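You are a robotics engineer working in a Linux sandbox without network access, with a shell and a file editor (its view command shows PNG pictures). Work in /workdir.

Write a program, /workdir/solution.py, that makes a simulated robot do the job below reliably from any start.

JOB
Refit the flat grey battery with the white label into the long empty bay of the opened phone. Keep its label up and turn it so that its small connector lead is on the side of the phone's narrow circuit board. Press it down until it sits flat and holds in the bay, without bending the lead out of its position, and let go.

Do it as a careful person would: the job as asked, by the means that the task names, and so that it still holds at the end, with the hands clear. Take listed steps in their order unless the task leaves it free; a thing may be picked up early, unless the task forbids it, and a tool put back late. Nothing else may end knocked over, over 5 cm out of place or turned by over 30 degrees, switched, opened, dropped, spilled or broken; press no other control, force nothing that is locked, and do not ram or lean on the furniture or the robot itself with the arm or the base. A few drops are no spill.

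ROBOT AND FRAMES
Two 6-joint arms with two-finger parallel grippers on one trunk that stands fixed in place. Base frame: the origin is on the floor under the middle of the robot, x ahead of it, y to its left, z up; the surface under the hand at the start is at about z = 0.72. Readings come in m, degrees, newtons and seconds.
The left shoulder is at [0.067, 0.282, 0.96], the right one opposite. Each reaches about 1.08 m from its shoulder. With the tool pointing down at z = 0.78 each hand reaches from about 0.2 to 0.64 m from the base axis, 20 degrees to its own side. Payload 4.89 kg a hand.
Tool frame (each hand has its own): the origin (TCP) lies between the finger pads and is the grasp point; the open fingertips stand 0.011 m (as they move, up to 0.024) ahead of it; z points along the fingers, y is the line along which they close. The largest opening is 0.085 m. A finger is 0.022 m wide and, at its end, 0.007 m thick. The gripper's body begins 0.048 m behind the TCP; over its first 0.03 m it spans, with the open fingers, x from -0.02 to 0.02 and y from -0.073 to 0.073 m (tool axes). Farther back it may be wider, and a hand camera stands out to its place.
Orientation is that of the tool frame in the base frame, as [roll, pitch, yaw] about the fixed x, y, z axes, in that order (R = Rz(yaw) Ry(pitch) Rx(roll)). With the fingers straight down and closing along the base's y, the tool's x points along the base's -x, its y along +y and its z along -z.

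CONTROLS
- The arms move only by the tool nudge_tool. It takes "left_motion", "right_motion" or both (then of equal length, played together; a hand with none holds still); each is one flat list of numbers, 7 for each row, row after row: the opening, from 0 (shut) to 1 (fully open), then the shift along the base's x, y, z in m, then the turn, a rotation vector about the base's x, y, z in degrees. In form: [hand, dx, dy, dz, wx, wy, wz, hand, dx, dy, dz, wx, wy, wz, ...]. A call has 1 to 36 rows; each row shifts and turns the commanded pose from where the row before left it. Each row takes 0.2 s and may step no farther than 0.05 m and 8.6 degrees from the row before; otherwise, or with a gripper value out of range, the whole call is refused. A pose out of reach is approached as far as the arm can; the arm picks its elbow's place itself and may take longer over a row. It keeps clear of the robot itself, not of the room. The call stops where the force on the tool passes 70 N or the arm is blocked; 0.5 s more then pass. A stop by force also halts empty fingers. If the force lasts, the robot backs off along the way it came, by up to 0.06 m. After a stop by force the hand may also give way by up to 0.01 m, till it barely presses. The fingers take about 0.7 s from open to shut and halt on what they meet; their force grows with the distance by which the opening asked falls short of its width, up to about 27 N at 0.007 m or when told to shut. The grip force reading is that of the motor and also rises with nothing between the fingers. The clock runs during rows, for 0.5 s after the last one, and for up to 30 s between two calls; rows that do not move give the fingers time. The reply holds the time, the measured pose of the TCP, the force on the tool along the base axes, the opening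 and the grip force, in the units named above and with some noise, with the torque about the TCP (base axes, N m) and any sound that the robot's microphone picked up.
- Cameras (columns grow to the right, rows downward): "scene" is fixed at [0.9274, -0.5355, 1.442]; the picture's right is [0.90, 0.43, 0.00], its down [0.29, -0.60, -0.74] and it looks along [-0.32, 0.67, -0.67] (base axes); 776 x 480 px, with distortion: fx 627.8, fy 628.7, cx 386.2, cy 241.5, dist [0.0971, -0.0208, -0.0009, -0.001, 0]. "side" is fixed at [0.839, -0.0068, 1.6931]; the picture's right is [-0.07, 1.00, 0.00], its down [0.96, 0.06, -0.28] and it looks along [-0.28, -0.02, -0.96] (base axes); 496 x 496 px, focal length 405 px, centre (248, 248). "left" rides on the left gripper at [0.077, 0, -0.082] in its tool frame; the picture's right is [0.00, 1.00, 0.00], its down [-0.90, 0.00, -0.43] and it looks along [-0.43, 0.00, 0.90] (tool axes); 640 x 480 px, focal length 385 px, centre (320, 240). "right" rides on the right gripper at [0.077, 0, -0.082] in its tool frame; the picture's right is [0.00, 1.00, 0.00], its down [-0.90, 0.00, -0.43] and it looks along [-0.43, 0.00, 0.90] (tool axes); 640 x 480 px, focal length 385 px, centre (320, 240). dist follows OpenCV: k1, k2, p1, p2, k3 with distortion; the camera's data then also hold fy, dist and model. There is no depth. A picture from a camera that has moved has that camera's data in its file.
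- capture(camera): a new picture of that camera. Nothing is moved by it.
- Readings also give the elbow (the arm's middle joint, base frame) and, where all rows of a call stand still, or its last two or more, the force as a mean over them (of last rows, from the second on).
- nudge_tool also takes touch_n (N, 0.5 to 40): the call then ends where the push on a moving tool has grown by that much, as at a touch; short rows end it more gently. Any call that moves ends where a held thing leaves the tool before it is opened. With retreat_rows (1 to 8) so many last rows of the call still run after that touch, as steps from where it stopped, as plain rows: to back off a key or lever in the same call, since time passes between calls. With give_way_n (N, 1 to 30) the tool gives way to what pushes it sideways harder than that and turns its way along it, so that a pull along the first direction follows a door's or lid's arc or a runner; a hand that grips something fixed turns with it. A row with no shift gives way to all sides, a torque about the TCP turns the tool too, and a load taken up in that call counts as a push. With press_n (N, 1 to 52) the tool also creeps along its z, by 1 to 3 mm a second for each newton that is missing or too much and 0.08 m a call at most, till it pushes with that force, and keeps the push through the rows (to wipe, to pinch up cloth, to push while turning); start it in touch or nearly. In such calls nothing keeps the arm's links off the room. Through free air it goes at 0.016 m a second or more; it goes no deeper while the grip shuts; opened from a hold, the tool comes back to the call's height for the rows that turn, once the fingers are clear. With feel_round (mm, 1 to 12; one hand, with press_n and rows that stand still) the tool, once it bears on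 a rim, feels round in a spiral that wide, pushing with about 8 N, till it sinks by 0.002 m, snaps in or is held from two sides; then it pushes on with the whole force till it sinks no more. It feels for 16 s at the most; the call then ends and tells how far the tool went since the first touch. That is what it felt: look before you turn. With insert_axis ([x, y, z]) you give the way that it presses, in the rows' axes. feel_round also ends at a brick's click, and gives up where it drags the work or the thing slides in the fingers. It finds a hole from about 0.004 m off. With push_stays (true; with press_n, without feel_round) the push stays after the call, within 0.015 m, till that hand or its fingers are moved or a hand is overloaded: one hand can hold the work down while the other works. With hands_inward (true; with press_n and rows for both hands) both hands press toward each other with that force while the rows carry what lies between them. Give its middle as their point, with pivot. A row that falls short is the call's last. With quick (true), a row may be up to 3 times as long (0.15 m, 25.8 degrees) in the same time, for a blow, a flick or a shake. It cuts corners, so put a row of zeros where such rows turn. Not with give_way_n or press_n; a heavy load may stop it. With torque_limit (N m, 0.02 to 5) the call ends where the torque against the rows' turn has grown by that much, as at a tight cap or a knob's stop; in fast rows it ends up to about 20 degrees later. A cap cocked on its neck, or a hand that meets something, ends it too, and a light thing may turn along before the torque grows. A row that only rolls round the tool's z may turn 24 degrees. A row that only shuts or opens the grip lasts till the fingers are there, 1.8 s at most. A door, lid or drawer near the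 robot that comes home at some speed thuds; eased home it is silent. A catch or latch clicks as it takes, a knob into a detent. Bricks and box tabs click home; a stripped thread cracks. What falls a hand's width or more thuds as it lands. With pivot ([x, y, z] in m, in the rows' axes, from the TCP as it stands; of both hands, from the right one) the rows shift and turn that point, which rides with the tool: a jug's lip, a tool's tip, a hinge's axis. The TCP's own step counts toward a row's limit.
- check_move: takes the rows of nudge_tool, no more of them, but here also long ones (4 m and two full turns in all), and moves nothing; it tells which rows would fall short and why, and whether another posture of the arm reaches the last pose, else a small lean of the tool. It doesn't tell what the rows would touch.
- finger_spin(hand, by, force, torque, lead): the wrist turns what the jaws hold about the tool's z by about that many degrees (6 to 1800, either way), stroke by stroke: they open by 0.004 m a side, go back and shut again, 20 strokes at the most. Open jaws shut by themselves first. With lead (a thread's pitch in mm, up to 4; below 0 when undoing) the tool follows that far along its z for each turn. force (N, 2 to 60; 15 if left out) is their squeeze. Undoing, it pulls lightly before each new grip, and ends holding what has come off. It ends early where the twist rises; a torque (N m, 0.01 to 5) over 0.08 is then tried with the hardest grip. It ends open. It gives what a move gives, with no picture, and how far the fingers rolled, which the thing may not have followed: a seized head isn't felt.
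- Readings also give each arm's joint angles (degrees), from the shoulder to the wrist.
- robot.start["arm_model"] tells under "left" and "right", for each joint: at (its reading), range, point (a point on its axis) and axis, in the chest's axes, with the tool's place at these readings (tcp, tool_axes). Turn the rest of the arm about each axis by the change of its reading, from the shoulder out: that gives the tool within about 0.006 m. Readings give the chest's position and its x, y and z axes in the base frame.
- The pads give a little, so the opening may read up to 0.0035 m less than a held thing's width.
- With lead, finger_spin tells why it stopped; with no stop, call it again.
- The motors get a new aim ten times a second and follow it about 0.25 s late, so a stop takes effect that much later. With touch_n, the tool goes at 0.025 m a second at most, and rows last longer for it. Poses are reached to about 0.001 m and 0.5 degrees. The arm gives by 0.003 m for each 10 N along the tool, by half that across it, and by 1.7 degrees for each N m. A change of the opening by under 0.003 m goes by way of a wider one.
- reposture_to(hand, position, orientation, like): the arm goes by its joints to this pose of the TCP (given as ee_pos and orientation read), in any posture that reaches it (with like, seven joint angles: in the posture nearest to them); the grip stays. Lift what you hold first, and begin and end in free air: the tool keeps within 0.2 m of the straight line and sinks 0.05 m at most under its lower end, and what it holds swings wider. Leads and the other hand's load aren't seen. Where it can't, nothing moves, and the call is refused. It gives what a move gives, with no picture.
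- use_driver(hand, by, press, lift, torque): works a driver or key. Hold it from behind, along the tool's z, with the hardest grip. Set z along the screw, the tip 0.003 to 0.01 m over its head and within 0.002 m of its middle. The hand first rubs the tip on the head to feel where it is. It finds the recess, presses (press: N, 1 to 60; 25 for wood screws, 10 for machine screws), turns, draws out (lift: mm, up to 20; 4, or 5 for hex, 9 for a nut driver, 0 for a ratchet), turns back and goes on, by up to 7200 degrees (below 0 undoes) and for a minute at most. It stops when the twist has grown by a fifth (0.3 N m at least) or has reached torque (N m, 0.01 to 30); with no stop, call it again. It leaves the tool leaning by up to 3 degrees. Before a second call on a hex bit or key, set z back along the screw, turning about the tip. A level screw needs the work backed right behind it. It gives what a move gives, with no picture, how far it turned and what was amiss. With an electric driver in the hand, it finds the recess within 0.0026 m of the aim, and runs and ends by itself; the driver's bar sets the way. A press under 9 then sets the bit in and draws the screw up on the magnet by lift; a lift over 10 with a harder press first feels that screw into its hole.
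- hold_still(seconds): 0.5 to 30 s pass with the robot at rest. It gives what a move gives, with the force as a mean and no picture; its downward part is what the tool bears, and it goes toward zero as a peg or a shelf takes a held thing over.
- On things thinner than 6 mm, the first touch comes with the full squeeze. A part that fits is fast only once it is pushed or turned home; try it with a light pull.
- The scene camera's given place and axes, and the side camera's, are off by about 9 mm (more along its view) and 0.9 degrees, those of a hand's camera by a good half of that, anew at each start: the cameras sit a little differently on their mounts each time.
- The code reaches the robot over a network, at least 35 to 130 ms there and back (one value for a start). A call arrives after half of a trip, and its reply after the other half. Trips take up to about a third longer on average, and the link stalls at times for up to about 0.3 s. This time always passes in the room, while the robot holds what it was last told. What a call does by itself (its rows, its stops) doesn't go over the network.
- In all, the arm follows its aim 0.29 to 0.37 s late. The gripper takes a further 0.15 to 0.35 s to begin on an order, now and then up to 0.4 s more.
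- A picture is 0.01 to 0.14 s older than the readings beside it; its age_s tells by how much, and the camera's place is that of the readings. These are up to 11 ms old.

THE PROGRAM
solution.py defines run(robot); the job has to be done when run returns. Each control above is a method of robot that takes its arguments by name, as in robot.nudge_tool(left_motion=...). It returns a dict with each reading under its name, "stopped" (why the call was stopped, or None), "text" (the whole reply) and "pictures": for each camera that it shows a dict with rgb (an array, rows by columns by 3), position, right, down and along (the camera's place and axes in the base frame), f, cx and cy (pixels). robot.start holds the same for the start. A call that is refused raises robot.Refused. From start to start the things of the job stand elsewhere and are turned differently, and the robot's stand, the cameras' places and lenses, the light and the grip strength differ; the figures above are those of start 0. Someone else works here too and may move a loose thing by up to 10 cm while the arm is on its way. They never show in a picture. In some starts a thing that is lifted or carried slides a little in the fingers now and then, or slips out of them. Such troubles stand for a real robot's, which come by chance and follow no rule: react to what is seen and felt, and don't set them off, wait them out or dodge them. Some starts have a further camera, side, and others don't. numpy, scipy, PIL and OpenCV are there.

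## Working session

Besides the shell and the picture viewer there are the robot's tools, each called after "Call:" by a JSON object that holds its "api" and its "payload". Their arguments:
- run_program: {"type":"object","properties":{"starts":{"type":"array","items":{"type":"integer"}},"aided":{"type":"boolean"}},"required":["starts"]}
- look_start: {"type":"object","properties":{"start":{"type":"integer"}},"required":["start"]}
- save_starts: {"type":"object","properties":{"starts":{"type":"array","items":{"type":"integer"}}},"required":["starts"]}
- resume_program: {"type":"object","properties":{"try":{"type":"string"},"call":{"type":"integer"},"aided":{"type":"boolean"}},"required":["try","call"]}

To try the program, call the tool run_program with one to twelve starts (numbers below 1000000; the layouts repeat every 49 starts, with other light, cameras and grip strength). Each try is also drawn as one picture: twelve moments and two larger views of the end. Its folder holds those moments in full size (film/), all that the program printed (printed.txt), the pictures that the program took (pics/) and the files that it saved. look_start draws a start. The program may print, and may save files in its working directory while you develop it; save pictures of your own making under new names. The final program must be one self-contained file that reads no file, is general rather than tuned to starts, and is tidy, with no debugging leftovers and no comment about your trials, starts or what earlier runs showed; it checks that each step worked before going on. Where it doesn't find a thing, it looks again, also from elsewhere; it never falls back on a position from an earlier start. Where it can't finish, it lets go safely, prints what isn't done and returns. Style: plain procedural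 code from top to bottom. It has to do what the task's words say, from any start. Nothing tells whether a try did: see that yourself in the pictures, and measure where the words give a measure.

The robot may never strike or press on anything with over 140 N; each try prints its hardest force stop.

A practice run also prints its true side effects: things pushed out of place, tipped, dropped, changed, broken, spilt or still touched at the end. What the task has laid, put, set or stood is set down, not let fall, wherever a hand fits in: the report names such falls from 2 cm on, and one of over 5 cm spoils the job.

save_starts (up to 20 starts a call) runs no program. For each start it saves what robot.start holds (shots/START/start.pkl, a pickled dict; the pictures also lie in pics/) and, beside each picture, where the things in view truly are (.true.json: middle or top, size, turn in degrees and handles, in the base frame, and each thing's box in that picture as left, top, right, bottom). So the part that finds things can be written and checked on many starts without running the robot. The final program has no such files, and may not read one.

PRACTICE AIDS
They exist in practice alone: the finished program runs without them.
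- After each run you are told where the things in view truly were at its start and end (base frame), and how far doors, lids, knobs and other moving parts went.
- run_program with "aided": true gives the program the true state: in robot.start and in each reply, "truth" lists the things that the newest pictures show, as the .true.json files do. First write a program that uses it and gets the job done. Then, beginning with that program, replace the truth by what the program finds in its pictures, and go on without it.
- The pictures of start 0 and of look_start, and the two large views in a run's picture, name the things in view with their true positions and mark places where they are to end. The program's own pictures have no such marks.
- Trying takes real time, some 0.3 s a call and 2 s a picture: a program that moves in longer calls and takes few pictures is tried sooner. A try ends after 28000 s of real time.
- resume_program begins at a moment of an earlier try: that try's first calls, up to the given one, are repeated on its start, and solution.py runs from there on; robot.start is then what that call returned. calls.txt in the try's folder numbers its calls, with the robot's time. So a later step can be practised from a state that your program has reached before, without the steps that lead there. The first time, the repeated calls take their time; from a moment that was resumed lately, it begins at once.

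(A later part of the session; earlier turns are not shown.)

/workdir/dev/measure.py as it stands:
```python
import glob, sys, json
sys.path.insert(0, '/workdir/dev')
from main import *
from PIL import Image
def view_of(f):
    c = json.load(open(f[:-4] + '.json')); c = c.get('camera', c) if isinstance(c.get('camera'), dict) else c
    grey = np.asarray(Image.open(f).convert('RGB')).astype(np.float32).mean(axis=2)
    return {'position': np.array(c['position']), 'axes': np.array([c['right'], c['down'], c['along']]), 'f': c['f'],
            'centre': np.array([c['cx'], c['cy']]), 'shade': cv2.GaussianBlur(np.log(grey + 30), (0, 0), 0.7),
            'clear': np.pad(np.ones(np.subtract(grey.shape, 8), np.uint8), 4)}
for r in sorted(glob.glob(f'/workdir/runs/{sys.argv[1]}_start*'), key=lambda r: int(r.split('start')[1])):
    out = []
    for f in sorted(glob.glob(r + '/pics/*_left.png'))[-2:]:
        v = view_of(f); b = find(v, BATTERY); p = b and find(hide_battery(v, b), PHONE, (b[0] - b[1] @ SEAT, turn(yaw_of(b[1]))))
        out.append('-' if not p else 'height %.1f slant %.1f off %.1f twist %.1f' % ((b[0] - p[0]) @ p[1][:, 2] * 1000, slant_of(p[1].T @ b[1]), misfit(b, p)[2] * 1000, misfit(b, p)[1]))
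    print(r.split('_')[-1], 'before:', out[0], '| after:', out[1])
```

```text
truly, at the start (base frame, m): opened phone middle [0.965, -0.017, 0.723], turned 177.0 degrees; alcohol bottle cap middle [0.45, -0.15, 0.822], turned 90.0 degrees; lamp lower arm middle [0.889, 0.258, 0.942], turned to -0.0 degrees (shut -15.0, open 35.0); alcohol bottle middle [0.45, -0.15, 0.766], turned 90.0 degrees; lamp swivel middle [0.868, 0.288, 0.767], turned to -0.0 degrees (shut -70.0, open 70.0); white wiping rag middle [0.793, 0.263, 0.724], its own corners [[0.793, 0.164, 0.721], [0.729, 0.256, 0.721], [0.796, 0.357, 0.721], [0.731, 0.271, 0.723]], 58% lying open; sealed cleaner tin middle [0.779, 0.123, 0.788], turned 83.0 degrees; glass screen guard middle [0.702, 0.221, 0.72], turned 142.0 degrees; phone display middle [0.827, 0.117, 0.792], turned 173.0 degrees; repair book cover middle [0.695, 0.388, 0.734], turned to -0.0 degrees (shut 0.0, open 180.0); nipper handle middle [0.837, 0.19, 0.728], turned to -0.0 degrees (shut 0.0, open 28.0); repair book middle [0.695, 0.388, 0.727], turned 86.0 degrees; parts case handle middle [0.465, 0.0, 0.806], turned to -0.0 degrees (shut 0.0, open 178.0); parts case lid middle [0.45, 0.0, 0.792], turned to -0.0 degrees (shut 0.0, open 100.0); black flex board middle [0.858, 0.186, 0.721], turned 90.0 degrees; desk lamp middle [0.907, 0.277, 0.739], turned 90.0 degrees
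truly, at the end (base frame, m): opened phone middle [0.965, -0.017, 0.723], turned 177.0 degrees; alcohol bottle cap middle [0.45, -0.15, 0.822], turned 90.0 degrees; alcohol bottle middle [0.45, -0.15, 0.766], turned 90.0 degrees; sealed cleaner tin middle [0.779, 0.123, 0.788], turned 83.0 degrees; phone display middle [0.827, 0.117, 0.792], turned 173.0 degrees; parts case handle middle [0.465, 0.0, 0.806], turned to -0.0 degrees (shut 0.0, open 178.0); parts case lid middle [0.45, 0.0, 0.792], turned to -0.0 degrees (shut 0.0, open 100.0); spare flex board middle [0.438, -0.024, 0.736], turned 113.0 degrees; amber tape roll middle [0.444, -0.026, 0.729], turned 87.0 degrees; toothpick pot cap middle [0.809, -0.176, 0.784], turned 90.0 degrees; parts case latch middle [0.492, 0.0, 0.756], turned to 0.0 degrees (shut 0.0, open 80.0); teal precision screwdriver middle [0.55, 0.056, 0.728], turned 90.0 degrees; aluminium parts case middle [0.45, 0.0, 0.745], turned 90.0 degrees; driver swivel cap middle [0.55, -0.013, 0.726], turned to 0.0 degrees (shut 0.0, open 360.0); toothpick middle [0.805, -0.165, 0.753], turned 90.0 degrees; tiny screw middle [0.899, 0.006, 0.725], turned 177.0 degrees
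truly, parts that move: lamp lower arm turns from -15 (shut) to 35 (open) degrees: -0 at the start, -0 to -0 on the way, -0 at the end; lamp swivel turns from -70 (shut) to 70 (open) degrees: -0 at the start, -0 to -0 on the way, -0 at the end; repair book cover turns from 0 (shut) to 180 (open) degrees: -0 at the start, -0 to -0 on the way, -0 at the end; nipper handle turns from 0 (shut) to 28 (open) degrees: -0 at the start, -0 to -0 on the way, -0 at the end; parts case handle turns from 0 (shut) to 178 (open) degrees: -0 at the start, -0 to -0 on the way, -0 at the end; parts case lid turns from 0 (shut) to 100 (open) degrees: -0 at the start, -0 to -0 on the way, -0 at the end; parts case latch turns from 0 (shut) to 80 (open) degrees: 0 at the start, 0 to 0 on the way, 0 at the end; driver swivel cap turns from 0 (shut) to 360 (open) degrees: 0 at the start, 0 to 0 on the way, 0 at the end
Done: the battery sits in the bay.

start 5134: the program ran to its end; ended at 147 s after 106 calls; force stops 0; side effects: none; picture: runs/035_start5134/film.png
truly, at the start (base frame, m): opened phone middle [0.945, 0.039, 0.723], turned -173.0 degrees; alcohol bottle cap middle [0.45, -0.05, 0.822], turned 90.0 degrees; alcohol bottle middle [0.45, -0.05, 0.766], turned 90.0 degrees; parts case handle middle [0.465, 0.1, 0.806], turned to -0.0 degrees (shut 0.0, open 178.0); parts case lid middle [0.45, 0.1, 0.792], turned to -0.0 degrees (shut 0.0, open 100.0); navy curtain middle [0.674, -0.332, 1.033], its own corners [[0.654, -0.499, 0.153], [0.683, -0.158, 0.154], [0.687, -0.155, 1.91], [0.669, -0.5, 1.91]], 2% lying open; parts case latch middle [0.492, 0.1, 0.756], turned to 0.0 degrees (shut 0.0, open 80.0); spare flex board middle [0.446, 0.126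, 0.74], turned 27.0 degrees; driver swivel cap middle [0.55, 0.087, 0.726], turned to 0.0 degrees (shut 0.0, open 360.0); teal precision screwdriver middle [0.55, 0.156, 0.728], turned 90.0 degrees; amber tape roll middle [0.444, 0.074, 0.729], turned 87.0 degrees; spare flex board middle [0.438, 0.076, 0.736], turned 113.0 degrees; toothpick pot cap middle [0.809, -0.076, 0.784], turned 90.0 degrees; rosin block middle [0.446, 0.122, 0.731], turned 95.0 degrees; aluminium parts case middle [0.45, 0.1, 0.745], turned 90.0 degrees; toothpick middle [0.8, -0.079, 0.753], turned 90.0 degrees
truly, at the end (base frame, m): opened phone middle [0.945, 0.039, 0.723], turned -173.0 degrees; alcohol bottle cap middle [0.45, -0.05, 0.822], turned 90.0 degrees; alcohol bottle middle [0.45, -0.05, 0.766], turned 90.0 degrees; toothpick pot cap middle [0.809, -0.076, 0.784], turned 90.0 degrees; toothpick pot middle [0.809, -0.076, 0.752], turned 90.0 degrees; sealed cleaner tin middle [0.779, 0.223, 0.788], turned 83.0 degrees; tiny screw middle [0.876, 0.05, 0.725], turned -173.0 degrees; antenna plate middle [0.878, 0.029, 0.725], turned -173.0 degrees; camera bracket middle [0.875, 0.057, 0.725], turned -173.0 degrees; tiny screw middle [0.875, 0.064, 0.725], turned -173.0 degrees; rear camera module middle [0.879, 0.057, 0.723], turned -173.0 degrees; board screw middle [0.887, 0.005, 0.724], turned -173.0 degrees; phone display middle [0.827, 0.217, 0.792], turned 173.0 degrees; parts case handle middle [0.465, 0.1, 0.806], turned to -0.0 degrees (shut 0.0, open 178.0); driver swivel cap middle [0.55, 0.087, 0.726], turned to 0.0 degrees (shut 0.0, open 360.0); parts case lid middle [0.45, 0.1, 0.792], turned to -0.0 degrees (shut 0.0, open 100.0)
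truly, parts that move: parts case handle turns from 0 (shut) to 178 (open) degrees: -0 at the start, -0 to -0 on the way, -0 at the end; parts case lid turns from 0 (shut) to 100 (open) degrees: -0 at the start, -0 to -0 on the way, -0 at the end; parts case latch turns from 0 (shut) to 80 (open) degrees: 0 at the start, 0 to 0 on the way, 0 at the end; driver swivel cap turns from 0 (shut) to 360 (open) degrees: 0 at the start, 0 to 0 on the way, 0 at the end; phone battery lead turns from 0 (shut) to 95 (open) degrees: -0 at the start, -0 to -0 on the way, -0 at the end
Done: the battery sits in the bay.

start 5189: the program ran to its end; ended at 149 s after 105 calls; force stops 0; side effects: none; picture: runs/035_start5189/film.png
truly, at the start (base frame, m): opened phone middle [0.937, -0.026, 0.723], turned 3.0 degrees; alcohol bottle cap middle [0.45, -0.15, 0.822], turned 90.0 degrees; alcohol bottle middle [0.45, -0.15, 0.766], turned 90.0 degrees; plastic spudger middle [0.55, 0.25, 0.723], turned 90.0 degrees; navy curtain middle [0.674, -0.432, 1.033], its own corners [[0.654, -0.599, 0.153], [0.683, -0.258, 0.154], [0.687, -0.255, 1.91], [0.669, -0.6, 1.91]], 2% lying open; parts case handle middle [0.465, 0.0, 0.806], turned to -0.0 degrees (shut 0.0, open 178.0); parts case lid middle [0.45, 0.0, 0.792], turned to -0.0 degrees (shut 0.0, open 100.0); teal precision screwdriver middle [0.55, 0.056, 0.728], turned 90.0 degrees; parts case latch middle [0.492, 0.0, 0.756], turned to 0.0 degrees (shut 0.0, open 80.0); glass screen guard middle [0.702, 0.221, 0.72], turned 142.0 degrees; rosin block middle [0.446, 0.022, 0.731], turned 95.0 degrees; aluminium parts case middle [0.45, 0.0, 0.745], turned 90.0 degrees; sealed cleaner tin middle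 [0.779, 0.123, 0.788], turned 83.0 degrees; driver swivel cap middle [0.55, -0.013, 0.726], turned to 0.0 degrees (shut 0.0, open 360.0); spare flex board middle [0.438, -0.024, 0.736], turned 113.0 degrees; amber tape roll middle [0.444, -0.026, 0.729], turned 87.0 degrees
truly, at the end (base frame, m): opened phone middle [0.937, -0.026, 0.723], turned 3.0 degrees; sealed cleaner tin middle [0.779, 0.123, 0.788], turned 83.0 degrees; alcohol bottle cap middle [0.45, -0.15, 0.822], turned 90.0 degrees; phone display middle [0.827, 0.117, 0.792], turned 173.0 degrees; alcohol bottle middle [0.45, -0.15, 0.766], turned 90.0 degrees; battery cover middle [0.83, 0.051, 0.72], turned -11.0 degrees; board screw middle [0.865, -0.015, 0.724], turned 3.0 degrees; toothpick pot cap middle [0.809, -0.176, 0.784], turned 90.0 degrees; board screw middle [0.87, -0.055, 0.724], turned 3.0 degrees; teal precision screwdriver middle [0.55, 0.056, 0.728], turned 90.0 degrees; board screw middle [0.879, -0.047, 0.725], turned 3.0 degrees; driver swivel cap middle [0.55, -0.013, 0.726], turned to 0.0 degrees (shut 0.0, open 360.0); toothpick middle [0.804, -0.172, 0.753], turned 90.0 degrees; toothpick middle [0.818, -0.169, 0.753], turned 90.0 degrees; toothpick middle [0.8, -0.179, 0.753], turned 90.0 degrees; toothpick pot middle [0.809, -0.176, 0.752], turned 90.0 degrees
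truly, parts that move: parts case handle turns from 0 (shut) to 178 (open) degrees: -0 at the start, -0 to -0 on the way, -0 at the end; parts case lid turns from 0 (shut) to 100 (open) degrees: -0 at the start, -0 to -0 on the way, -0 at the end; parts case latch turns from 0 (shut) to 80 (open) degrees: 0 at the start, 0 to 0 on the way, 0 at the end; driver swivel cap turns from 0 (shut) to 360 (open) degrees: 0 at the start, 0 to 0 on the way, 0 at the end; phone battery lead turns from 0 (shut) to 95 (open) degrees: -0 at the start, -0 to -0 on the way, -0 at the end
Done: the battery sits in the bay.

start 5241: the program ran to its end; ended at 147 s after 97 calls; force stops 0; side effects: none; picture: runs/035_start5241/film.png
truly, at the start (base frame, m): opened phone middle [0.86, 0.029, 0.723], turned -1.0 degrees; lamp lower arm middle [0.789, 0.358, 0.942], turned to -0.0 degrees (shut -15.0, open 35.0); alcohol bottle cap middle [0.35, -0.05, 0.822], turned 90.0 degrees; alcohol bottle middle [0.35, -0.05, 0.766], turned 90.0 degrees; sealed cleaner tin middle [0.679, 0.223, 0.788], turned 83.0 degrees; phone display middle [0.727, 0.217, 0.792], turned 173.0 degrees; lamp upper arm middle [0.814, 0.304, 1.186], turned to -0.0 degrees (shut -30.0, open 30.0); navy curtain middle [0.574, -0.332, 1.033], its own corners [[0.554, -0.499, 0.153], [0.583, -0.158, 0.154], [0.587, -0.155, 1.91], [0.569, -0.5, 1.91]], 2% lying open; lamp head middle [0.82, 0.232, 1.23], turned to -0.0 degrees (shut -35.0, open 45.0); nipper handle middle [0.737, 0.29, 0.728], turned to -0.0 degrees (shut 0.0, open 28.0); lamp swivel middle [0.768, 0.388, 0.767], turned to -0.0 degrees (shut -70.0, open 70.0); steel nippers middle [0.761, 0.27, 0.723], turned 90.0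 degrees; glass screen guard middle [0.602, 0.321, 0.72], turned 142.0 degrees; black flex board middle [0.758, 0.286, 0.721], turned 90.0 degrees; white wiping rag middle [0.693, 0.363, 0.724], its own corners [[0.693, 0.264, 0.721], [0.629, 0.356, 0.721], [0.696, 0.457, 0.721], [0.631, 0.371, 0.723]], 58% lying open; parts case handle middle [0.365, 0.1, 0.806], turned to -0.0 degrees (shut 0.0, open 178.0)
truly, at the end (base frame, m): opened phone middle [0.86, 0.029, 0.723], turned -1.0 degrees; alcohol bottle cap middle [0.35, -0.05, 0.822], turned 90.0 degrees; toothpick pot cap middle [0.709, -0.076, 0.784], turned 90.0 degrees; alcohol bottle middle [0.35, -0.05, 0.766], turned 90.0 degrees; toothpick pot middle [0.709, -0.076, 0.752], turned 90.0 degrees; board screw middle [0.789, 0.044, 0.724], turned -1.0 degrees; board screw middle [0.792, 0.004, 0.724], turned -1.0 degrees; board screw middle [0.801, 0.011, 0.725], turned -1.0 degrees; sim tray middle [0.811, -0.078, 0.746], turned 96.0 degrees; sim card middle [0.815, -0.077, 0.747], turned 96.0 degrees; battery cover middle [0.758, 0.112, 0.72], turned -14.0 degrees; board screw middle [0.824, -0.005, 0.723], turned -1.0 degrees; phone case middle [0.816, -0.081, 0.749], turned 132.0 degrees; phone battery lead middle [0.828, 0.007, 0.724], turned to -0.0 degrees (shut 0.0, open 95.0); phone display middle [0.727, 0.217, 0.792], turned 173.0 degrees; phone battery middle [0.856, 0.041, 0.723], turned -1.0 degrees
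truly, parts that move: lamp lower arm turns from -15 (shut) to 35 (open) degrees: -0 at the start, -0 to -0 on the way, -0 at the end; lamp upper arm turns from -30 (shut) to 30 (open) degrees: -0 at the start, -0 to -0 on the way, -0 at the end; lamp head turns from -35 (shut) to 45 (open) degrees: -0 at the start, -0 to -0 on the way, -0 at the end; nipper handle turns from 0 (shut) to 28 (open) degrees: -0 at the start, -0 to -0 on the way, -0 at the end; lamp swivel turns from -70 (shut) to 70 (open) degrees: -0 at the start, -0 to -0 on the way, -0 at the end; parts case handle turns from 0 (shut) to 178 (open) degrees: -0 at the start, -0 to -0 on the way, -0 at the end; parts case lid turns from 0 (shut) to 100 (open) degrees: -0 at the start, -0 to -0 on the way, -0 at the end; phone battery lead turns from 0 (shut) to 95 (open) degrees: -0 at the start, -0 to -0 on the way, -0 at the end
Done: the battery sits in the bay.

start 5247: the program ran to its end; ended at 215 s after 153 calls; force stops 0; side effects: none; picture: runs/035_start5247/film.png
truly, at the start (base frame, m): opened phone middle [0.927, -0.008, 0.723], turned 5.0 degrees; lamp lower arm middle [0.889, 0.308, 0.942], turned to -0.0 degrees (shut -15.0, open 35.0); navy curtain middle [0.674, -0.382, 1.033], its own corners [[0.654, -0.549, 0.153], [0.683, -0.208, 0.154], [0.687, -0.205, 1.91], [0.669, -0.55, 1.91]], 2% lying open; sealed cleaner tin middle [0.779, 0.173, 0.788], turned 83.0 degrees; alcohol bottle cap middle [0.45, -0.1, 0.822], turned 90.0 degrees; glass screen guard middle [0.702, 0.271, 0.72], turned 142.0 degrees; phone display middle [0.827, 0.167, 0.792], turned 173.0 degrees; white wiping rag middle [0.793, 0.313, 0.724], its own corners [[0.793,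 0.214, 0.721], [0.729, 0.306, 0.721], [0.796, 0.407, 0.721], [0.731, 0.321, 0.723]], 58% lying open; lamp swivel middle [0.868, 0.338, 0.767], turned to -0.0 degrees (shut -70.0, open 70.0); repair book cover middle [0.695, 0.438, 0.734], turned to -0.0 degrees (shut 0.0, open 180.0); nipper handle middle [0.837, 0.24, 0.728], turned to -0.0 degrees (shut 0.0, open 28.0); plastic spudger middle [0.55, 0.3, 0.723], turned 90.0 degrees; repair book middle [0.695, 0.438, 0.727], turned 86.0 degrees; alcohol bottle middle [0.45, -0.1, 0.766], turned 90.0 degrees; black flex board middle [0.858, 0.236, 0.721], turned 90.0 degrees; steel nippers middle [0.861, 0.22, 0.723], turned 90.0 degrees
truly, at the end (base frame, m): opened phone middle [0.926, -0.008, 0.723], turned 6.0 degrees; sealed cleaner tin middle [0.779, 0.173, 0.788], turned 83.0 degrees; toothpick pot cap middle [0.809, -0.126, 0.784], turned 90.0 degrees; battery cover middle [0.79, 0.073, 0.72], turned -11.0 degrees; phone display middle [0.827, 0.167, 0.792], turned 173.0 degrees; toothpick middle [0.805, -0.115, 0.753], turned 90.0 degrees; toothpick middle [0.8, -0.129, 0.753], turned 90.0 degrees; alcohol bottle cap middle [0.45, -0.1, 0.822], turned 90.0 degrees; toothpick middle [0.806, -0.13, 0.753], turned 90.0 degrees; toothpick pot middle [0.809, -0.126, 0.752], turned 90.0 degrees; board screw middle [0.861, -0.04, 0.724], turned 6.0 degrees; board screw middle [0.869, -0.032, 0.725], turned 6.0 degrees; driver swivel cap middle [0.55, 0.037, 0.726], turned to 0.0 degrees (shut 0.0, open 360.0); teal precision screwdriver middle [0.55, 0.106, 0.728], turned 90.0 degrees; phone battery lead middle [0.897, -0.033, 0.724], turned to -0.0 degrees (shut 0.0, open 95.0); board screw middle [0.894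, -0.045, 0.723], turned 6.0 degrees
truly, parts that move: lamp lower arm turns from -15 (shut) to 35 (open) degrees: -0 at the start, -0 to -0 on the way, -0 at the end; lamp swivel turns from -70 (shut) to 70 (open) degrees: -0 at the start, -0 to -0 on the way, -0 at the end; repair book cover turns from 0 (shut) to 180 (open) degrees: -0 at the start, -0 to -0 on the way, -0 at the end; nipper handle turns from 0 (shut) to 28 (open) degrees: -0 at the start, -0 to -0 on the way, -0 at the end; parts case handle turns from 0 (shut) to 178 (open) degrees: -0 at the start, -0 to -0 on the way, -0 at the end; parts case latch turns from 0 (shut) to 80 (open) degrees: 0 at the start, 0 to 0 on the way, 0 at the end; driver swivel cap turns from 0 (shut) to 360 (open) degrees: 0 at the start, 0 to 0 on the way, 0 at the end; parts case lid turns from 0 (shut) to 100 (open) degrees: -0 at the start, -0 to -0 on the way, -0 at the end
Setback: the battery slipped out of the fingers
Setback: the battery slipped out of the fingers
Done: the battery sits in the bay.

start 5331: the program ran to its end; ended at 262 s after 162 calls; force stops 0; side effects: none; picture: runs/035_start5331/film.png
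truly, at the start (base frame, m): opened phone middle [0.905, 0.01, 0.723], turned 14.0 degrees; navy curtain middle [0.624, -0.382, 1.033], its own corners [[0.604, -0.549, 0.153], [0.633, -0.208, 0.154], [0.637, -0.205, 1.91], [0.619, -0.55, 1.91]], 2% lying open; alcohol bottle cap middle [0.4, -0.1, 0.822], turned 90.0 degrees; lamp lower arm middle [0.839, 0.308, 0.942], turned to -0.0 degrees (shut -15.0, open 35.0); sealed cleaner tin middle [0.729, 0.173, 0.788], turned 83.0 degrees; glass screen guard middle [0.652, 0.271, 0.72], turned 142.0 degrees; plastic spudger middle [0.5, 0.3, 0.723], turned 90.0 degrees; repair book cover middle [0.645, 0.438, 0.734], turned to -0.0 degrees (shut 0.0, open 180.0); alcohol bottle middle [0.4, -0.1, 0.766], turned 90.0 degrees; repair book middle [0.645, 0.438, 0.727], turned 86.0 degrees; phone display middle [0.777, 0.167, 0.792], turned 173.0 degrees; white wiping rag middle [0.743, 0.313, 0.724], its own corners [[0.743, 0.214, 0.721], [0.679, 0.306, 0.721], [0.746, 0.407, 0.721], [0.681, 0.321, 0.723]], 58% lying open; lamp swivel middle [0.818, 0.338, 0.767], turned to -0.0 degrees (shut -70.0, open 70.0); nipper handle middle [0.787, 0.24, 0.728], turned to -0.0 degrees (shut 0.0, open 28.0); toothpick pot cap middle [0.759, -0.126, 0.784], turned 90.0 degrees; lamp upper arm middle [0.864, 0.254, 1.186], turned to -0.0 degrees (shut -30.0, open 30.0)
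truly, at the end (base frame, m): opened phone middle [0.906, 0.009, 0.723], turned 14.0 degrees; toothpick pot cap middle [0.759, -0.126, 0.784], turned 90.0 degrees; phone display middle [0.777, 0.167, 0.792], turned 173.0 degrees; sealed cleaner tin middle [0.729, 0.173, 0.788], turned 83.0 degrees; toothpick middle [0.755, -0.115, 0.753], turned 90.0 degrees; alcohol bottle cap middle [0.4, -0.1, 0.822], turned 90.0 degrees; toothpick middle [0.754, -0.122, 0.753], turned 90.0 degrees; toothpick middle [0.75, -0.129, 0.753], turned 90.0 degrees; board screw middle [0.834, 0.006, 0.724], turned 14.0 degrees; toothpick middle [0.756, -0.13, 0.753], turned 90.0 degrees; toothpick pot middle [0.759, -0.126, 0.752], turned 90.0 degrees; toothpick middle [0.764, -0.136, 0.753], turned 90.0 degrees; board screw middle [0.847, -0.033, 0.724], turned 14.0 degrees; board screw middle [0.854, -0.023, 0.725], turned 14.0 degrees; phone battery lead middle [0.881, -0.02, 0.724], turned to -0.0 degrees (shut 0.0, open 95.0); board screw middle [0.88, -0.033, 0.723], turned 14.0 degrees
truly, parts that move: lamp lower arm turns from -15 (shut) to 35 (open) degrees: -0 at the start, -0 to -0 on the way, -0 at the end; repair book cover turns from 0 (shut) to 180 (open) degrees: -0 at the start, -0 to -0 on the way, -0 at the end; lamp swivel turns from -70 (shut) to 70 (open) degrees: -0 at the start, -0 to -0 on the way, -0 at the end; nipper handle turns from 0 (shut) to 28 (open) degrees: -0 at the start, -0 to -0 on the way, -0 at the end; lamp upper arm turns from -30 (shut) to 30 (open) degrees: -0 at the start, -0 to -0 on the way, -0 at the end; parts case handle turns from 0 (shut) to 178 (open) degrees: -0 at the start, -0 to -0 on the way, -0 at the end; phone battery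 lead turns from 0 (shut) to 95 (open) degrees: -0 at the start, -0 to -0 on the way, -0 at the end; driver swivel cap turns from 0 (shut) to 360 (open) degrees: 0 at the start, 0 to 0 on the way, 0 at the end
Setback: the battery slipped out of the fingers
Setback: the battery slipped out of the fingers
Setback: the battery slipped out of the fingers
Done: the battery sits in the bay.

start 5367: the program ran to its end; ended at 151 s after 103 calls; force stops 0; side effects: none; picture: runs/035_start5367/film.png
truly, at the start (base frame, m): opened phone middle [0.922, 0.007, 0.723], turned 22.0 degrees; lamp lower arm middle [0.839, 0.308, 0.942], turned to -0.0 degrees (shut -15.0, open 35.0); sealed cleaner tin middle [0.729, 0.173, 0.788], turned 83.0 degrees; alcohol bottle cap middle [0.4, -0.1, 0.822], turned 90.0 degrees; phone display middle [0.777, 0.167, 0.792], turned 173.0 degrees; navy curtain middle [0.624, -0.382, 1.033], its own corners [[0.604, -0.549, 0.153], [0.633, -0.208, 0.154], [0.637, -0.205, 1.91], [0.619, -0.55, 1.91]], 2% lying open; alcohol bottle middle [0.4, -0.1, 0.766], turned 90.0 degrees; glass screen guard middle [0.652, 0.271, 0.72], turned 142.0 degrees; nipper handle middle [0.787, 0.24, 0.728], turned to -0.0 degrees (shut 0.0, open 28.0); white wiping rag middle [0.743, 0.313, 0.724], its own corners [[0.743, 0.214, 0.721], [0.679, 0.306, 0.721], [0.746, 0.407, 0.721], [0.681, 0.321, 0.723]], 58% lying open; lamp swivel middle [0.818, 0.338, 0.767], turned to -0.0 degrees (shut -70.0, open 70.0); steel nippers middle [0.811, 0.22, 0.723], turned 90.0 degrees; black flex board middle [0.808, 0.236, 0.721], turned 90.0 degrees; lamp upper arm middle [0.864, 0.254, 1.186], turned to -0.0 degrees (shut -30.0, open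 30.0); suction cup middle [0.825, 0.199, 0.726], turned 90.0 degrees; tweezer leaf middle [0.863, 0.218, 0.724], turned to -0.0 degrees (shut 0.0, open 3.0)
truly, at the end (base frame, m): opened phone middle [0.922, 0.007, 0.723], turned 22.0 degrees; alcohol bottle cap middle [0.4, -0.1, 0.822], turned 90.0 degrees; toothpick pot cap middle [0.759, -0.126, 0.784], turned 90.0 degrees; sealed cleaner tin middle [0.729, 0.173, 0.788], turned 83.0 degrees; phone display middle [0.777, 0.167, 0.792], turned 173.0 degrees; alcohol bottle middle [0.4, -0.1, 0.766], turned 90.0 degrees; battery cover middle [0.801, 0.04, 0.72], turned -17.0 degrees; toothpick pot middle [0.759, -0.126, 0.752], turned 90.0 degrees; board screw middle [0.851, -0.006, 0.724], turned 22.0 degrees; board screw middle [0.869, -0.043, 0.724], turned 22.0 degrees; board screw middle [0.874, -0.032, 0.725], turned 22.0 degrees; sim tray middle [0.861, -0.128, 0.746], turned 96.0 degrees; sim card middle [0.865, -0.127, 0.747], turned 96.0 degrees; phone battery lead middle [0.901, -0.025, 0.724], turned to -0.0 degrees (shut 0.0, open 95.0); phone case middle [0.866, -0.131, 0.749], turned 132.0 degrees; black mini screwdriver middle [0.868, 0.166, 0.724], turned 58.0 degrees
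truly, parts that move: lamp lower arm turns from -15 (shut) to 35 (open) degrees: -0 at the start, -0 to -0 on the way, -0 at the end; nipper handle turns from 0 (shut) to 28 (open) degrees: -0 at the start, -0 to -0 on the way, -0 at the end; lamp swivel turns from -70 (shut) to 70 (open) degrees: -0 at the start, -0 to -0 on the way, -0 at the end; lamp upper arm turns from -30 (shut) to 30 (open) degrees: -0 at the start, -0 to -0 on the way, -0 at the end; tweezer leaf turns from 0 (shut) to 3 (open) degrees: -0 at the start, -0 to -0 on the way, -0 at the end; phone battery lead turns from 0 (shut) to 95 (open) degrees: -0 at the start, -0 to -0 on the way, -0 at the end; parts case handle turns from 0 (shut) to 178 (open) degrees: -0 at the start, -0 to -0 on the way, -0 at the end; driver swivel cap turns from 0 (shut) to 360 (open) degrees: 0 at the start, 0 to 0 on the way, 0 at the end
Done: the battery sits in the bay.

start 5438: the program ran to its end; ended at 162 s after 103 calls; force stops 0; side effects: none; picture: runs/035_start5438/film.png
truly, at the start (base frame, m): opened phone middle [0.912, 0.073, 0.723], turned 14.0 degrees; lamp lower arm middle [0.839, 0.358, 0.942], turned to -0.0 degrees (shut -15.0, open 35.0); navy curtain middle [0.624, -0.332, 1.033], its own corners [[0.604, -0.499, 0.153], [0.633, -0.158, 0.154], [0.637, -0.155, 1.91], [0.619, -0.5, 1.91]], 2% lying open; alcohol bottle cap middle [0.4, -0.05, 0.822], turned 90.0 degrees; sealed cleaner tin middle [0.729, 0.223, 0.788], turned 83.0 degrees; alcohol bottle middle [0.4, -0.05, 0.766], turned 90.0 degrees; phone display middle [0.777, 0.217, 0.792], turned 173.0 degrees; lamp upper arm middle [0.864, 0.304, 1.186], turned to -0.0 degrees (shut -30.0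, open 30.0); glass screen guard middle [0.652, 0.321, 0.72], turned 142.0 degrees; toothpick pot cap middle [0.759, -0.076, 0.784], turned 90.0 degrees; white wiping rag middle [0.743, 0.363, 0.724], its own corners [[0.743, 0.264, 0.721], [0.679, 0.356, 0.721], [0.746, 0.457, 0.721], [0.681, 0.371, 0.723]], 58% lying open; lamp swivel middle [0.818, 0.388, 0.767], turned to -0.0 degrees (shut -70.0, open 70.0); toothpick middle [0.75, -0.079, 0.753], turned 90.0 degrees; nipper handle middle [0.787, 0.29, 0.728], turned to -0.0 degrees (shut 0.0, open 28.0); toothpick middle [0.756, -0.08, 0.753], turned 90.0 degrees; toothpick middle [0.754, -0.072, 0.753], turned 90.0 degrees
truly, at the end (base frame, m): opened phone middle [0.912, 0.073, 0.723], turned 14.0 degrees; toothpick pot cap middle [0.759, -0.076, 0.784], turned 90.0 degrees; alcohol bottle cap middle [0.4, -0.05, 0.822], turned 90.0 degrees; toothpick middle [0.755, -0.065, 0.753], turned 90.0 degrees; toothpick middle [0.754, -0.072, 0.753], turned 90.0 degrees; toothpick middle [0.759, -0.073, 0.753], turned 90.0 degrees; toothpick middle [0.75, -0.079, 0.753], turned 90.0 degrees; toothpick middle [0.756, -0.08, 0.753], turned 90.0 degrees; toothpick pot middle [0.759, -0.076, 0.752], turned 90.0 degrees; alcohol bottle middle [0.4, -0.05, 0.766], turned 90.0 degrees; board screw middle [0.84, 0.07, 0.724], turned 14.0 degrees; board screw middle [0.853, 0.031, 0.724], turned 14.0 degrees; board screw middle [0.859, 0.041, 0.725], turned 14.0 degrees; battery cover middle [0.797, 0.13, 0.72], turned 44.0 degrees; phone display middle [0.777, 0.217, 0.792], turned 173.0 degrees; sim tray middle [0.861, -0.078, 0.746], turned 96.0 degrees
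truly, parts that move: lamp lower arm turns from -15 (shut) to 35 (open) degrees: -0 at the start, -0 to -0 on the way, -0 at the end; lamp upper arm turns from -30 (shut) to 30 (open) degrees: -0 at the start, -0 to -0 on the way, -0 at the end; lamp swivel turns from -70 (shut) to 70 (open) degrees: -0 at the start, -0 to -0 on the way, -0 at the end; nipper handle turns from 0 (shut) to 28 (open) degrees: -0 at the start, -0 to -0 on the way, -0 at the end; parts case handle turns from 0 (shut) to 178 (open) degrees: -0 at the start, -0 to -0 on the way, -0 at the end; parts case lid turns from 0 (shut) to 100 (open) degrees: -0 at the start, -0 to -0 on the way, -0 at the end; phone battery lead turns from 0 (shut) to 95 (open) degrees: -0 at the start, -0 to -0 on the way, -0 at the end; driver swivel cap turns from 0 (shut) to 360 (open) degrees: 0 at the start, 0 to 0 on the way, 0 at the end
Done: the battery sits in the bay.

start 5458: the program ran to its end; ended at 149 s after 101 calls; force stops 0; side effects: none; picture: runs/035_start5458/film.png
truly, at the start (base frame, m): opened phone middle [0.88, -0.046, 0.723], turned 2.0 degrees; alcohol bottle cap middle [0.4, -0.15, 0.822], turned 90.0 degrees; alcohol bottle middle [0.4, -0.15, 0.766], turned 90.0 degrees; lamp lower arm middle [0.839, 0.258, 0.942], turned to -0.0 degrees (shut -15.0, open 35.0); parts case handle middle [0.415, 0.0, 0.806], turned to -0.0 degrees (shut 0.0, open 178.0); navy curtain middle [0.624, -0.432, 1.033], its own corners [[0.604, -0.599, 0.153], [0.633, -0.258, 0.154], [0.637, -0.255, 1.91], [0.619, -0.6, 1.91]], 2% lying open; parts case lid middle [0.4, 0.0, 0.792], turned to -0.0 degrees (shut 0.0, open 100.0); toothpick pot cap middle [0.759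, -0.176, 0.784], turned 90.0 degrees; parts case latch middle [0.442, 0.0, 0.756], turned to 0.0 degrees (shut 0.0, open 80.0); driver swivel cap middle [0.5, -0.013, 0.726], turned to 0.0 degrees (shut 0.0, open 360.0); toothpick middle [0.75, -0.179, 0.753], turned 90.0 degrees; repair book cover middle [0.645, 0.388, 0.734], turned to -0.0 degrees (shut 0.0, open 180.0); toothpick middle [0.754, -0.172, 0.753], turned 90.0 degrees; toothpick middle [0.756, -0.18, 0.753], turned 90.0 degrees; sealed cleaner tin middle [0.729, 0.123, 0.788], turned 83.0 degrees; toothpick middle [0.755, -0.165, 0.753], turned 90.0 degrees
truly, at the end (base frame, m): opened phone middle [0.88, -0.046, 0.723], turned 2.0 degrees; alcohol bottle cap middle [0.4, -0.15, 0.822], turned 90.0 degrees; sealed cleaner tin middle [0.729, 0.123, 0.788], turned 83.0 degrees; phone display middle [0.777, 0.117, 0.792], turned 173.0 degrees; alcohol bottle middle [0.4, -0.15, 0.766], turned 90.0 degrees; battery cover middle [0.774, 0.024, 0.72], turned -15.0 degrees; board screw middle [0.809, -0.034, 0.724], turned 2.0 degrees; board screw middle [0.822, -0.066, 0.725], turned 2.0 degrees; board screw middle [0.813, -0.074, 0.724], turned 2.0 degrees; parts case handle middle [0.415, 0.0, 0.806], turned to -0.0 degrees (shut 0.0, open 178.0); toothpick pot cap middle [0.759, -0.176, 0.784], turned 90.0 degrees; parts case lid middle [0.4, 0.0, 0.792], turned to -0.0 degrees (shut 0.0, open 100.0); phone battery lead middle [0.849, -0.069, 0.724], turned to -0.0 degrees (shut 0.0, open 95.0); toothpick middle [0.755, -0.165, 0.753], turned 90.0 degrees; black mini screwdriver middle [0.868, 0.116, 0.724], turned 58.0 degrees; board screw middle [0.845, -0.081, 0.723], turned 2.0 degrees
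truly, parts that move: lamp lower arm turns from -15 (shut) to 35 (open) degrees: -0 at the start, -0 to -0 on the way, -0 at the end; parts case handle turns from 0 (shut) to 178 (open) degrees: -0 at the start, -0 to -0 on the way, -0 at the end; parts case lid turns from 0 (shut) to 100 (open) degrees: -0 at the start, -0 to -0 on the way, -0 at the end; parts case latch turns from 0 (shut) to 80 (open) degrees: 0 at the start, 0 to 0 on the way, 0 at the end; driver swivel cap turns from 0 (shut) to 360 (open) degrees: 0 at the start, 0 to 0 on the way, 0 at the end; repair book cover turns from 0 (shut) to 180 (open) degrees: -0 at the start, -0 to -0 on the way, -0 at the end; phone battery lead turns from 0 (shut) to 95 (open) degrees: -0 at the start, -0 to -0 on the way, -0 at the end
Done: the battery sits in the bay.
```

```bash
cd /workdir; python dev/measure.py 035; cat > dev/lasts.py <<'EOF'
import glob, sys
from PIL import Image, ImageDraw
runs = sorted(glob.glob(f'runs/{sys.argv[1]}_start*'), key=lambda r:int(r.split('start')[1]))
W,H=360,270
m = Image.new('RGB',(W*4,H*3))
for i,r in enumerate(runs):
    f = sorted(glob.glob(r+'/pics/*left*.png'))[-1]
    im = Image.open(f).convert('RGB').crop((80,60,560,420)).resize((W,H), Image.LANCZOS)
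    ImageDraw.Draw(im).text((4,4), r.split('_')[1], fill=(255,0,0))
    m.paste(im,(i%4*W,i//4*H))
m.save(f'dev/lasts{sys.argv[1]}.png')
EOF
python dev/lasts.py 035; grep -c slipped runs/034_*/printed.txt runs/035_*/printed.txt | grep -v ":0"; md5sum solution.py dev/main.py
```

```text
start4930 before: height 2.8 slant 0.2 off 0.4 twist -0.0 | after: height 1.6 slant 0.1 off 0.0 twist -0.0
start4958 before: height 3.0 slant 0.2 off 0.4 twist 0.3 | after: height 1.8 slant 0.4 off 0.3 twist 0.3
start5015 before: height 2.8 slant 0.4 off 0.1 twist 0.0 | after: height 1.5 slant 0.1 off 0.1 twist -0.0
start5048 before: height 2.4 slant 0.3 off 0.7 twist 0.5 | after: height 1.2 slant 0.2 off 0.6 twist 0.5
start5134 before: height 2.0 slant 0.4 off 0.4 twist -0.2 | after: height 0.9 slant 0.4 off 0.3 twist -0.2
start5189 before: height 2.8 slant 0.1 off 0.0 twist 0.0 | after: height 1.7 slant 0.2 off 0.2 twist -0.0
start5241 before: height 2.8 slant 0.5 off 0.3 twist -0.2 | after: height 1.6 slant 0.5 off 0.2 twist -0.2
start5247 before: height 2.5 slant 0.3 off 0.6 twist 0.3 | after: height 1.3 slant 0.3 off 0.3 twist 0.3
start5331 before: height 3.6 slant 0.7 off 0.3 twist 0.3 | after: height 2.3 slant 0.4 off 0.6 twist 0.3
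start5367 before: height 2.7 slant 0.2 off 0.3 twist -0.3 | after: height 1.5 slant 0.1 off 0.4 twist -0.3
start5438 before: height 3.0 slant 0.4 off 0.6 twist 0.3 | after: height 1.7 slant 0.2 off 0.4 twist 0.3
start5458 before: height 2.7 slant 0.3 off 0.4 twist 0.2 | after: height 1.7 slant 0.2 off 0.2 twist 0.2
runs/034_start126/printed.txt:1
runs/034_start229/printed.txt:1
runs/034_start383/printed.txt:5
runs/034_start588/printed.txt:3
runs/035_start5247/printed.txt:2
runs/035_start5331/printed.txt:3
6e6ff53dd046718b59d7b7f2b9e4d692  solution.py
6e6ff53dd046718b59d7b7f2b9e4d692  dev/main.py
```

View /workdir/dev/lasts035.png

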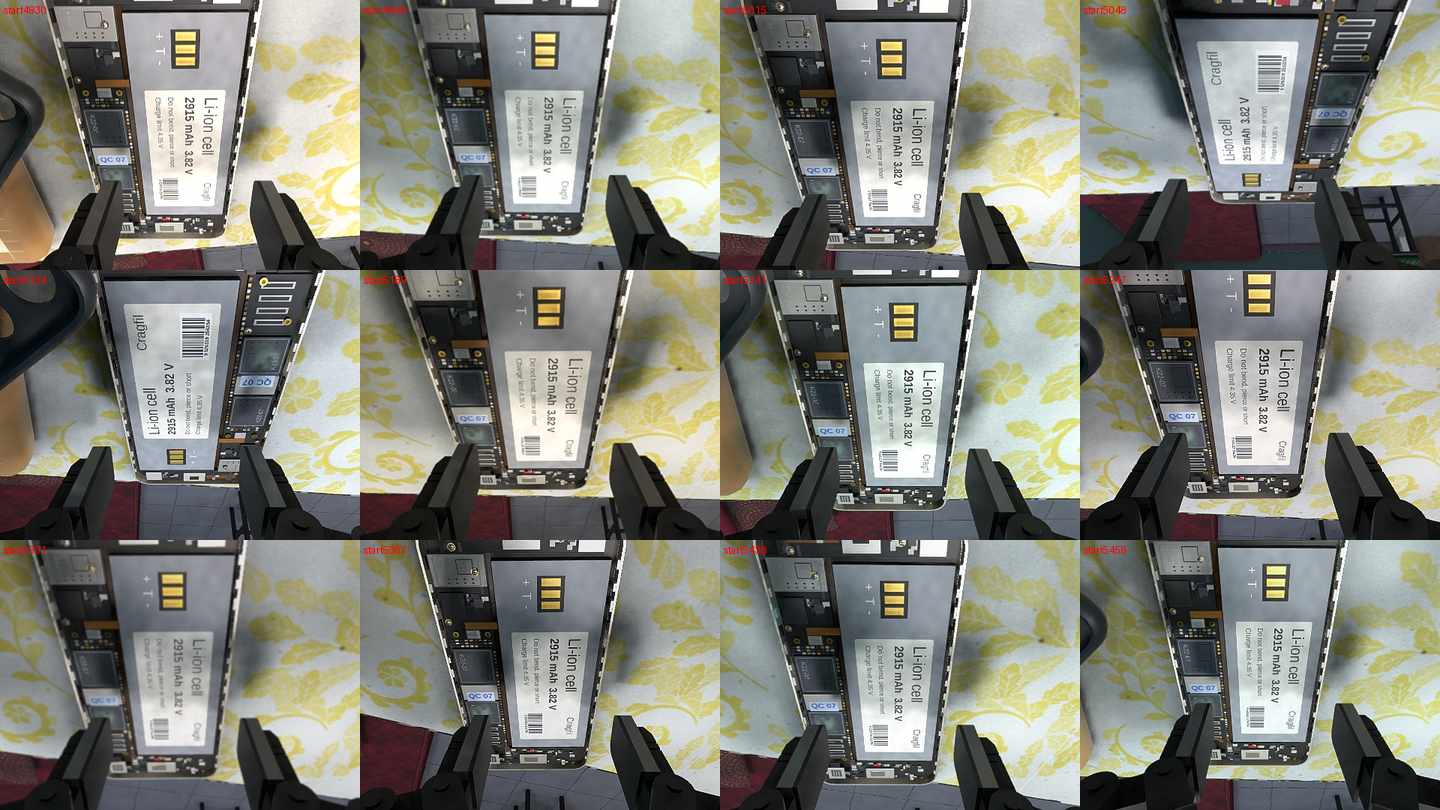

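Call:
{"api": "run_program", "payload": {"starts": [9802,9852,9903,9953,10003,10053,10104,10154,10204,10254,10304,10354]}}

```text
start 9802: the program ran to its end; ended at 228 s after 155 calls; force stops 0; side effects: none; picture: runs/036_start9802/film.png
truly, at the start (base frame, m): opened phone middle [0.868, -0.013, 0.723], turned 175.0 degrees; navy curtain middle [0.574, -0.432, 1.033], its own corners [[0.554, -0.599, 0.153], [0.583, -0.258, 0.154], [0.587, -0.255, 1.91], [0.569, -0.6, 1.91]], 2% lying open; sealed cleaner tin middle [0.679, 0.123, 0.788], turned 83.0 degrees; glass screen guard middle [0.602, 0.221, 0.72], turned 142.0 degrees; plastic spudger middle [0.45, 0.25, 0.723], turned 90.0 degrees; alcohol bottle cap middle [0.35, -0.15, 0.822], turned 90.0 degrees; phone display middle [0.727, 0.117, 0.792], turned 173.0 degrees; teal precision screwdriver middle [0.45, 0.056, 0.728], turned 90.0 degrees; alcohol bottle middle [0.35, -0.15, 0.766], turned 90.0 degrees; lamp lower arm middle [0.789, 0.258, 0.942], turned to -0.0 degrees (shut -15.0, open 35.0); white wiping rag middle [0.693, 0.263, 0.724], its own corners [[0.693, 0.164, 0.721], [0.629, 0.256, 0.721], [0.696, 0.357, 0.721], [0.631, 0.271, 0.723]], 58% lying open; parts case handle middle [0.365, 0.0, 0.806], turned to -0.0 degrees (shut 0.0, open 178.0); toothpick pot cap middle [0.709, -0.176, 0.784], turned 90.0 degrees; parts case latch middle [0.392, 0.0, 0.756], turned to 0.0 degrees (shut 0.0, open 80.0); nipper handle middle [0.737, 0.19, 0.728], turned to -0.0 degrees (shut 0.0, open 28.0); repair book cover middle [0.595, 0.388, 0.734], turned to -0.0 degrees (shut 0.0, open 180.0)
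truly, at the end (base frame, m): opened phone middle [0.869, -0.013, 0.723], turned 175.0 degrees; phone display middle [0.727, 0.117, 0.792], turned 173.0 degrees; sealed cleaner tin middle [0.679, 0.123, 0.788], turned 83.0 degrees; alcohol bottle cap middle [0.35, -0.15, 0.822], turned 90.0 degrees; camera bracket middle [0.804, 0.019, 0.725], turned 175.0 degrees; tiny screw middle [0.805, 0.026, 0.725], turned 175.0 degrees; antenna plate middle [0.801, -0.009, 0.725], turned 175.0 degrees; rear camera module middle [0.807, 0.019, 0.723], turned 175.0 degrees; board screw middle [0.805, -0.034, 0.724], turned 175.0 degrees; board screw middle [0.836, 0.008, 0.723], turned 175.0 degrees; black mini screwdriver middle [0.818, 0.116, 0.724], turned 58.0 degrees; alcohol bottle middle [0.35, -0.15, 0.766], turned 90.0 degrees; steel probe middle [0.812, 0.095, 0.722], turned 60.0 degrees; opening pick middle [0.822, 0.083, 0.72], turned 78.0 degrees; toothpick pot cap middle [0.709, -0.176, 0.784], turned 90.0 degrees; suction cup middle [0.775, 0.149, 0.726], turned 90.0 degrees
truly, parts that move: lamp lower arm turns from -15 (shut) to 35 (open) degrees: -0 at the start, -0 to -0 on the way, -0 at the end; parts case handle turns from 0 (shut) to 178 (open) degrees: -0 at the start, -0 to -0 on the way, -0 at the end; parts case latch turns from 0 (shut) to 80 (open) degrees: 0 at the start, 0 to 0 on the way, 0 at the end; nipper handle turns from 0 (shut) to 28 (open) degrees: -0 at the start, -0 to -0 on the way, -0 at the end; repair book cover turns from 0 (shut) to 180 (open) degrees: -0 at the start, -0 to -0 on the way, -0 at the end; parts case lid turns from 0 (shut) to 100 (open) degrees: -0 at the start, -0 to -0 on the way, -0 at the end; phone battery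 lead turns from 0 (shut) to 95 (open) degrees: -0 at the start, -0 to -0 on the way, -0 at the end; driver swivel cap turns from 0 (shut) to 360 (open) degrees: 0 at the start, 0 to 0 on the way, 0 at the end
Setback: the battery is not where it should be
Setback: the battery slipped out of the fingers
Done: the battery sits in the bay.

start 9852: the program ran to its end; ended at 294 s after 191 calls; force stops 0; side effects: none; picture: runs/036_start9852/film.png
truly, at the start (base frame, m): opened phone middle [0.872, 0.015, 0.723], turned 165.0 degrees; lamp lower arm middle [0.789, 0.308, 0.942], turned to -0.0 degrees (shut -15.0, open 35.0); navy curtain middle [0.576, -0.383, 1.033], its own corners [[0.554, -0.551, 0.153], [0.599, -0.211, 0.154], [0.587, -0.205, 1.91], [0.569, -0.55, 1.91]], 2% lying open; lamp swivel middle [0.768, 0.338, 0.767], turned to -0.0 degrees (shut -70.0, open 70.0); white wiping rag middle [0.693, 0.313, 0.724], its own corners [[0.693, 0.214, 0.721], [0.629, 0.306, 0.721], [0.696, 0.407, 0.721], [0.631, 0.321, 0.723]], 58% lying open; repair book cover middle [0.595, 0.438, 0.734], turned to -0.0 degrees (shut 0.0, open 180.0); repair book middle [0.595, 0.438, 0.727], turned 86.0 degrees; glass screen guard middle [0.602, 0.271, 0.72], turned 142.0 degrees; sealed cleaner tin middle [0.679, 0.173, 0.788], turned 83.0 degrees; desk lamp middle [0.807, 0.327, 0.739], turned 90.0 degrees; nipper handle middle [0.737, 0.24, 0.728], turned to -0.0 degrees (shut 0.0, open 28.0); phone display middle [0.727, 0.167, 0.792], turned 173.0 degrees; black flex board middle [0.758, 0.236, 0.721], turned 90.0 degrees; desk lamp cord middle [0.711, 0.527, 0.731]; steel nippers middle [0.761, 0.22, 0.723], turned 90.0 degrees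; red dust cloth middle [0.81, 0.489, 0.725], its own corners [[0.767, 0.415, 0.729], [0.768, 0.416, 0.73], [0.849, 0.416, 0.731], [0.854, 0.418, 0.723]], 18% lying open
truly, at the end (base frame, m): opened phone middle [0.872, 0.015, 0.723], turned 165.0 degrees; phone display middle [0.727, 0.167, 0.792], turned 173.0 degrees; toothpick pot cap middle [0.709, -0.126, 0.784], turned 90.0 degrees; sealed cleaner tin middle [0.679, 0.173, 0.788], turned 83.0 degrees; antenna plate middle [0.806, 0.03, 0.725], turned 165.0 degrees; board screw middle [0.806, 0.004, 0.724], turned 165.0 degrees; toothpick middle [0.704, -0.122, 0.753], turned 90.0 degrees; camera bracket middle [0.814, 0.057, 0.725], turned 165.0 degrees; alcohol bottle cap middle [0.35, -0.1, 0.822], turned 90.0 degrees; rear camera module middle [0.817, 0.056, 0.723], turned 165.0 degrees; toothpick middle [0.7, -0.129, 0.753], turned 90.0 degrees; toothpick middle [0.706, -0.13, 0.753], turned 90.0 degrees; toothpick pot middle [0.709, -0.126, 0.752], turned 90.0 degrees; navy curtain middle [0.574, -0.383, 1.033], its own corners [[0.554, -0.551, 0.153], [0.577, -0.209, 0.154], [0.587, -0.205, 1.91], [0.569, -0.55, 1.91]], 2% lying open; board screw middle [0.843, 0.04, 0.723], turned 165.0 degrees; sim tray middle [0.811, -0.128, 0.746], turned 96.0 degrees
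truly, parts that move: lamp lower arm turns from -15 (shut) to 35 (open) degrees: -0 at the start, -0 to -0 on the way, -0 at the end; lamp swivel turns from -70 (shut) to 70 (open) degrees: -0 at the start, -0 to -0 on the way, -0 at the end; repair book cover turns from 0 (shut) to 180 (open) degrees: -0 at the start, -0 to -0 on the way, -0 at the end; nipper handle turns from 0 (shut) to 28 (open) degrees: -0 at the start, -0 to -0 on the way, -0 at the end; phone battery lead turns from 0 (shut) to 95 (open) degrees: -0 at the start, -0 to -0 on the way, -0 at the end; driver swivel cap turns from 0 (shut) to 360 (open) degrees: 0 at the start, 0 to 0 on the way, 0 at the end; parts case handle turns from 0 (shut) to 178 (open) degrees: -0 at the start, -0 to -0 on the way, -0 at the end; parts case latch turns from 0 (shut) to 80 (open) degrees: 0 at the start, 0 to 0 on the way, 0 at the end
Setback: the battery slipped out of the fingers
Setback: the battery slipped out of the fingers
Setback: the battery is not where it should be
Done: the battery sits in the bay.

start 9903: the program ran to its end; ended at 139 s after 102 calls; force stops 0; side effects: none; picture: runs/036_start9903/film.png
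truly, at the start (base frame, m): opened phone middle [0.92, -0.036, 0.723], turned -24.0 degrees; alcohol bottle cap middle [0.4, -0.15, 0.822], turned 90.0 degrees; navy curtain middle [0.624, -0.432, 1.033], its own corners [[0.604, -0.599, 0.153], [0.633, -0.258, 0.154], [0.637, -0.255, 1.91], [0.619, -0.6, 1.91]], 2% lying open; plastic spudger middle [0.5, 0.25, 0.723], turned 90.0 degrees; parts case handle middle [0.415, 0.0, 0.806], turned to -0.0 degrees (shut 0.0, open 178.0); sealed cleaner tin middle [0.729, 0.123, 0.788], turned 83.0 degrees; teal precision screwdriver middle [0.5, 0.056, 0.728], turned 90.0 degrees; parts case lid middle [0.4, 0.0, 0.792], turned to -0.0 degrees (shut 0.0, open 100.0); glass screen guard middle [0.652, 0.221, 0.72], turned 142.0 degrees; alcohol bottle middle [0.4, -0.15, 0.766], turned 90.0 degrees; parts case latch middle [0.442, 0.0, 0.756], turned to 0.0 degrees (shut 0.0, open 80.0); driver swivel cap middle [0.5, -0.013, 0.726], turned to 0.0 degrees (shut 0.0, open 360.0); spare flex board middle [0.396, 0.026, 0.74], turned 27.0 degrees; phone display middle [0.777, 0.117, 0.792], turned 173.0 degrees; rosin block middle [0.396, 0.022, 0.731], turned 95.0 degrees; aluminium parts case middle [0.4, 0.0, 0.745], turned 90.0 degrees
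truly, at the end (base frame, m): opened phone middle [0.92, -0.036, 0.723], turned -24.0 degrees; sealed cleaner tin middle [0.729, 0.123, 0.788], turned 83.0 degrees; phone display middle [0.777, 0.117, 0.792], turned 173.0 degrees; alcohol bottle cap middle [0.4, -0.15, 0.822], turned 90.0 degrees; board screw middle [0.848, -0.032, 0.724], turned -24.0 degrees; toothpick pot cap middle [0.759, -0.176, 0.784], turned 90.0 degrees; board screw middle [0.861, 0.006, 0.724], turned -24.0 degrees; board screw middle [0.859, -0.029, 0.725], turned -24.0 degrees; alcohol bottle middle [0.4, -0.15, 0.766], turned 90.0 degrees; battery cover middle [0.859, 0.079, 0.722], turned 11.0 degrees; black mini screwdriver middle [0.868, 0.116, 0.724], turned 58.0 degrees; steel probe middle [0.862, 0.095, 0.722], turned 60.0 degrees; suction cup middle [0.825, 0.149, 0.726], turned 90.0 degrees; opening pick middle [0.872, 0.083, 0.72], turned 78.0 degrees; steel nippers middle [0.811, 0.17, 0.723], turned 90.0 degrees; board screw middle [0.874, -0.053, 0.723], turned -24.0 degrees
truly, parts that move: parts case handle turns from 0 (shut) to 178 (open) degrees: -0 at the start, -0 to -0 on the way, -0 at the end; parts case lid turns from 0 (shut) to 100 (open) degrees: -0 at the start, -0 to -0 on the way, -0 at the end; parts case latch turns from 0 (shut) to 80 (open) degrees: 0 at the start, 0 to 0 on the way, 0 at the end; driver swivel cap turns from 0 (shut) to 360 (open) degrees: 0 at the start, 0 to 0 on the way, 0 at the end; phone battery lead turns from 0 (shut) to 95 (open) degrees: -0 at the start, -0 to -0 on the way, -0 at the end
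Done: the battery sits in the bay.

start 9953: the program ran to its end; ended at 246 s after 168 calls; force stops 0; side effects: none; picture: runs/036_start9953/film.png
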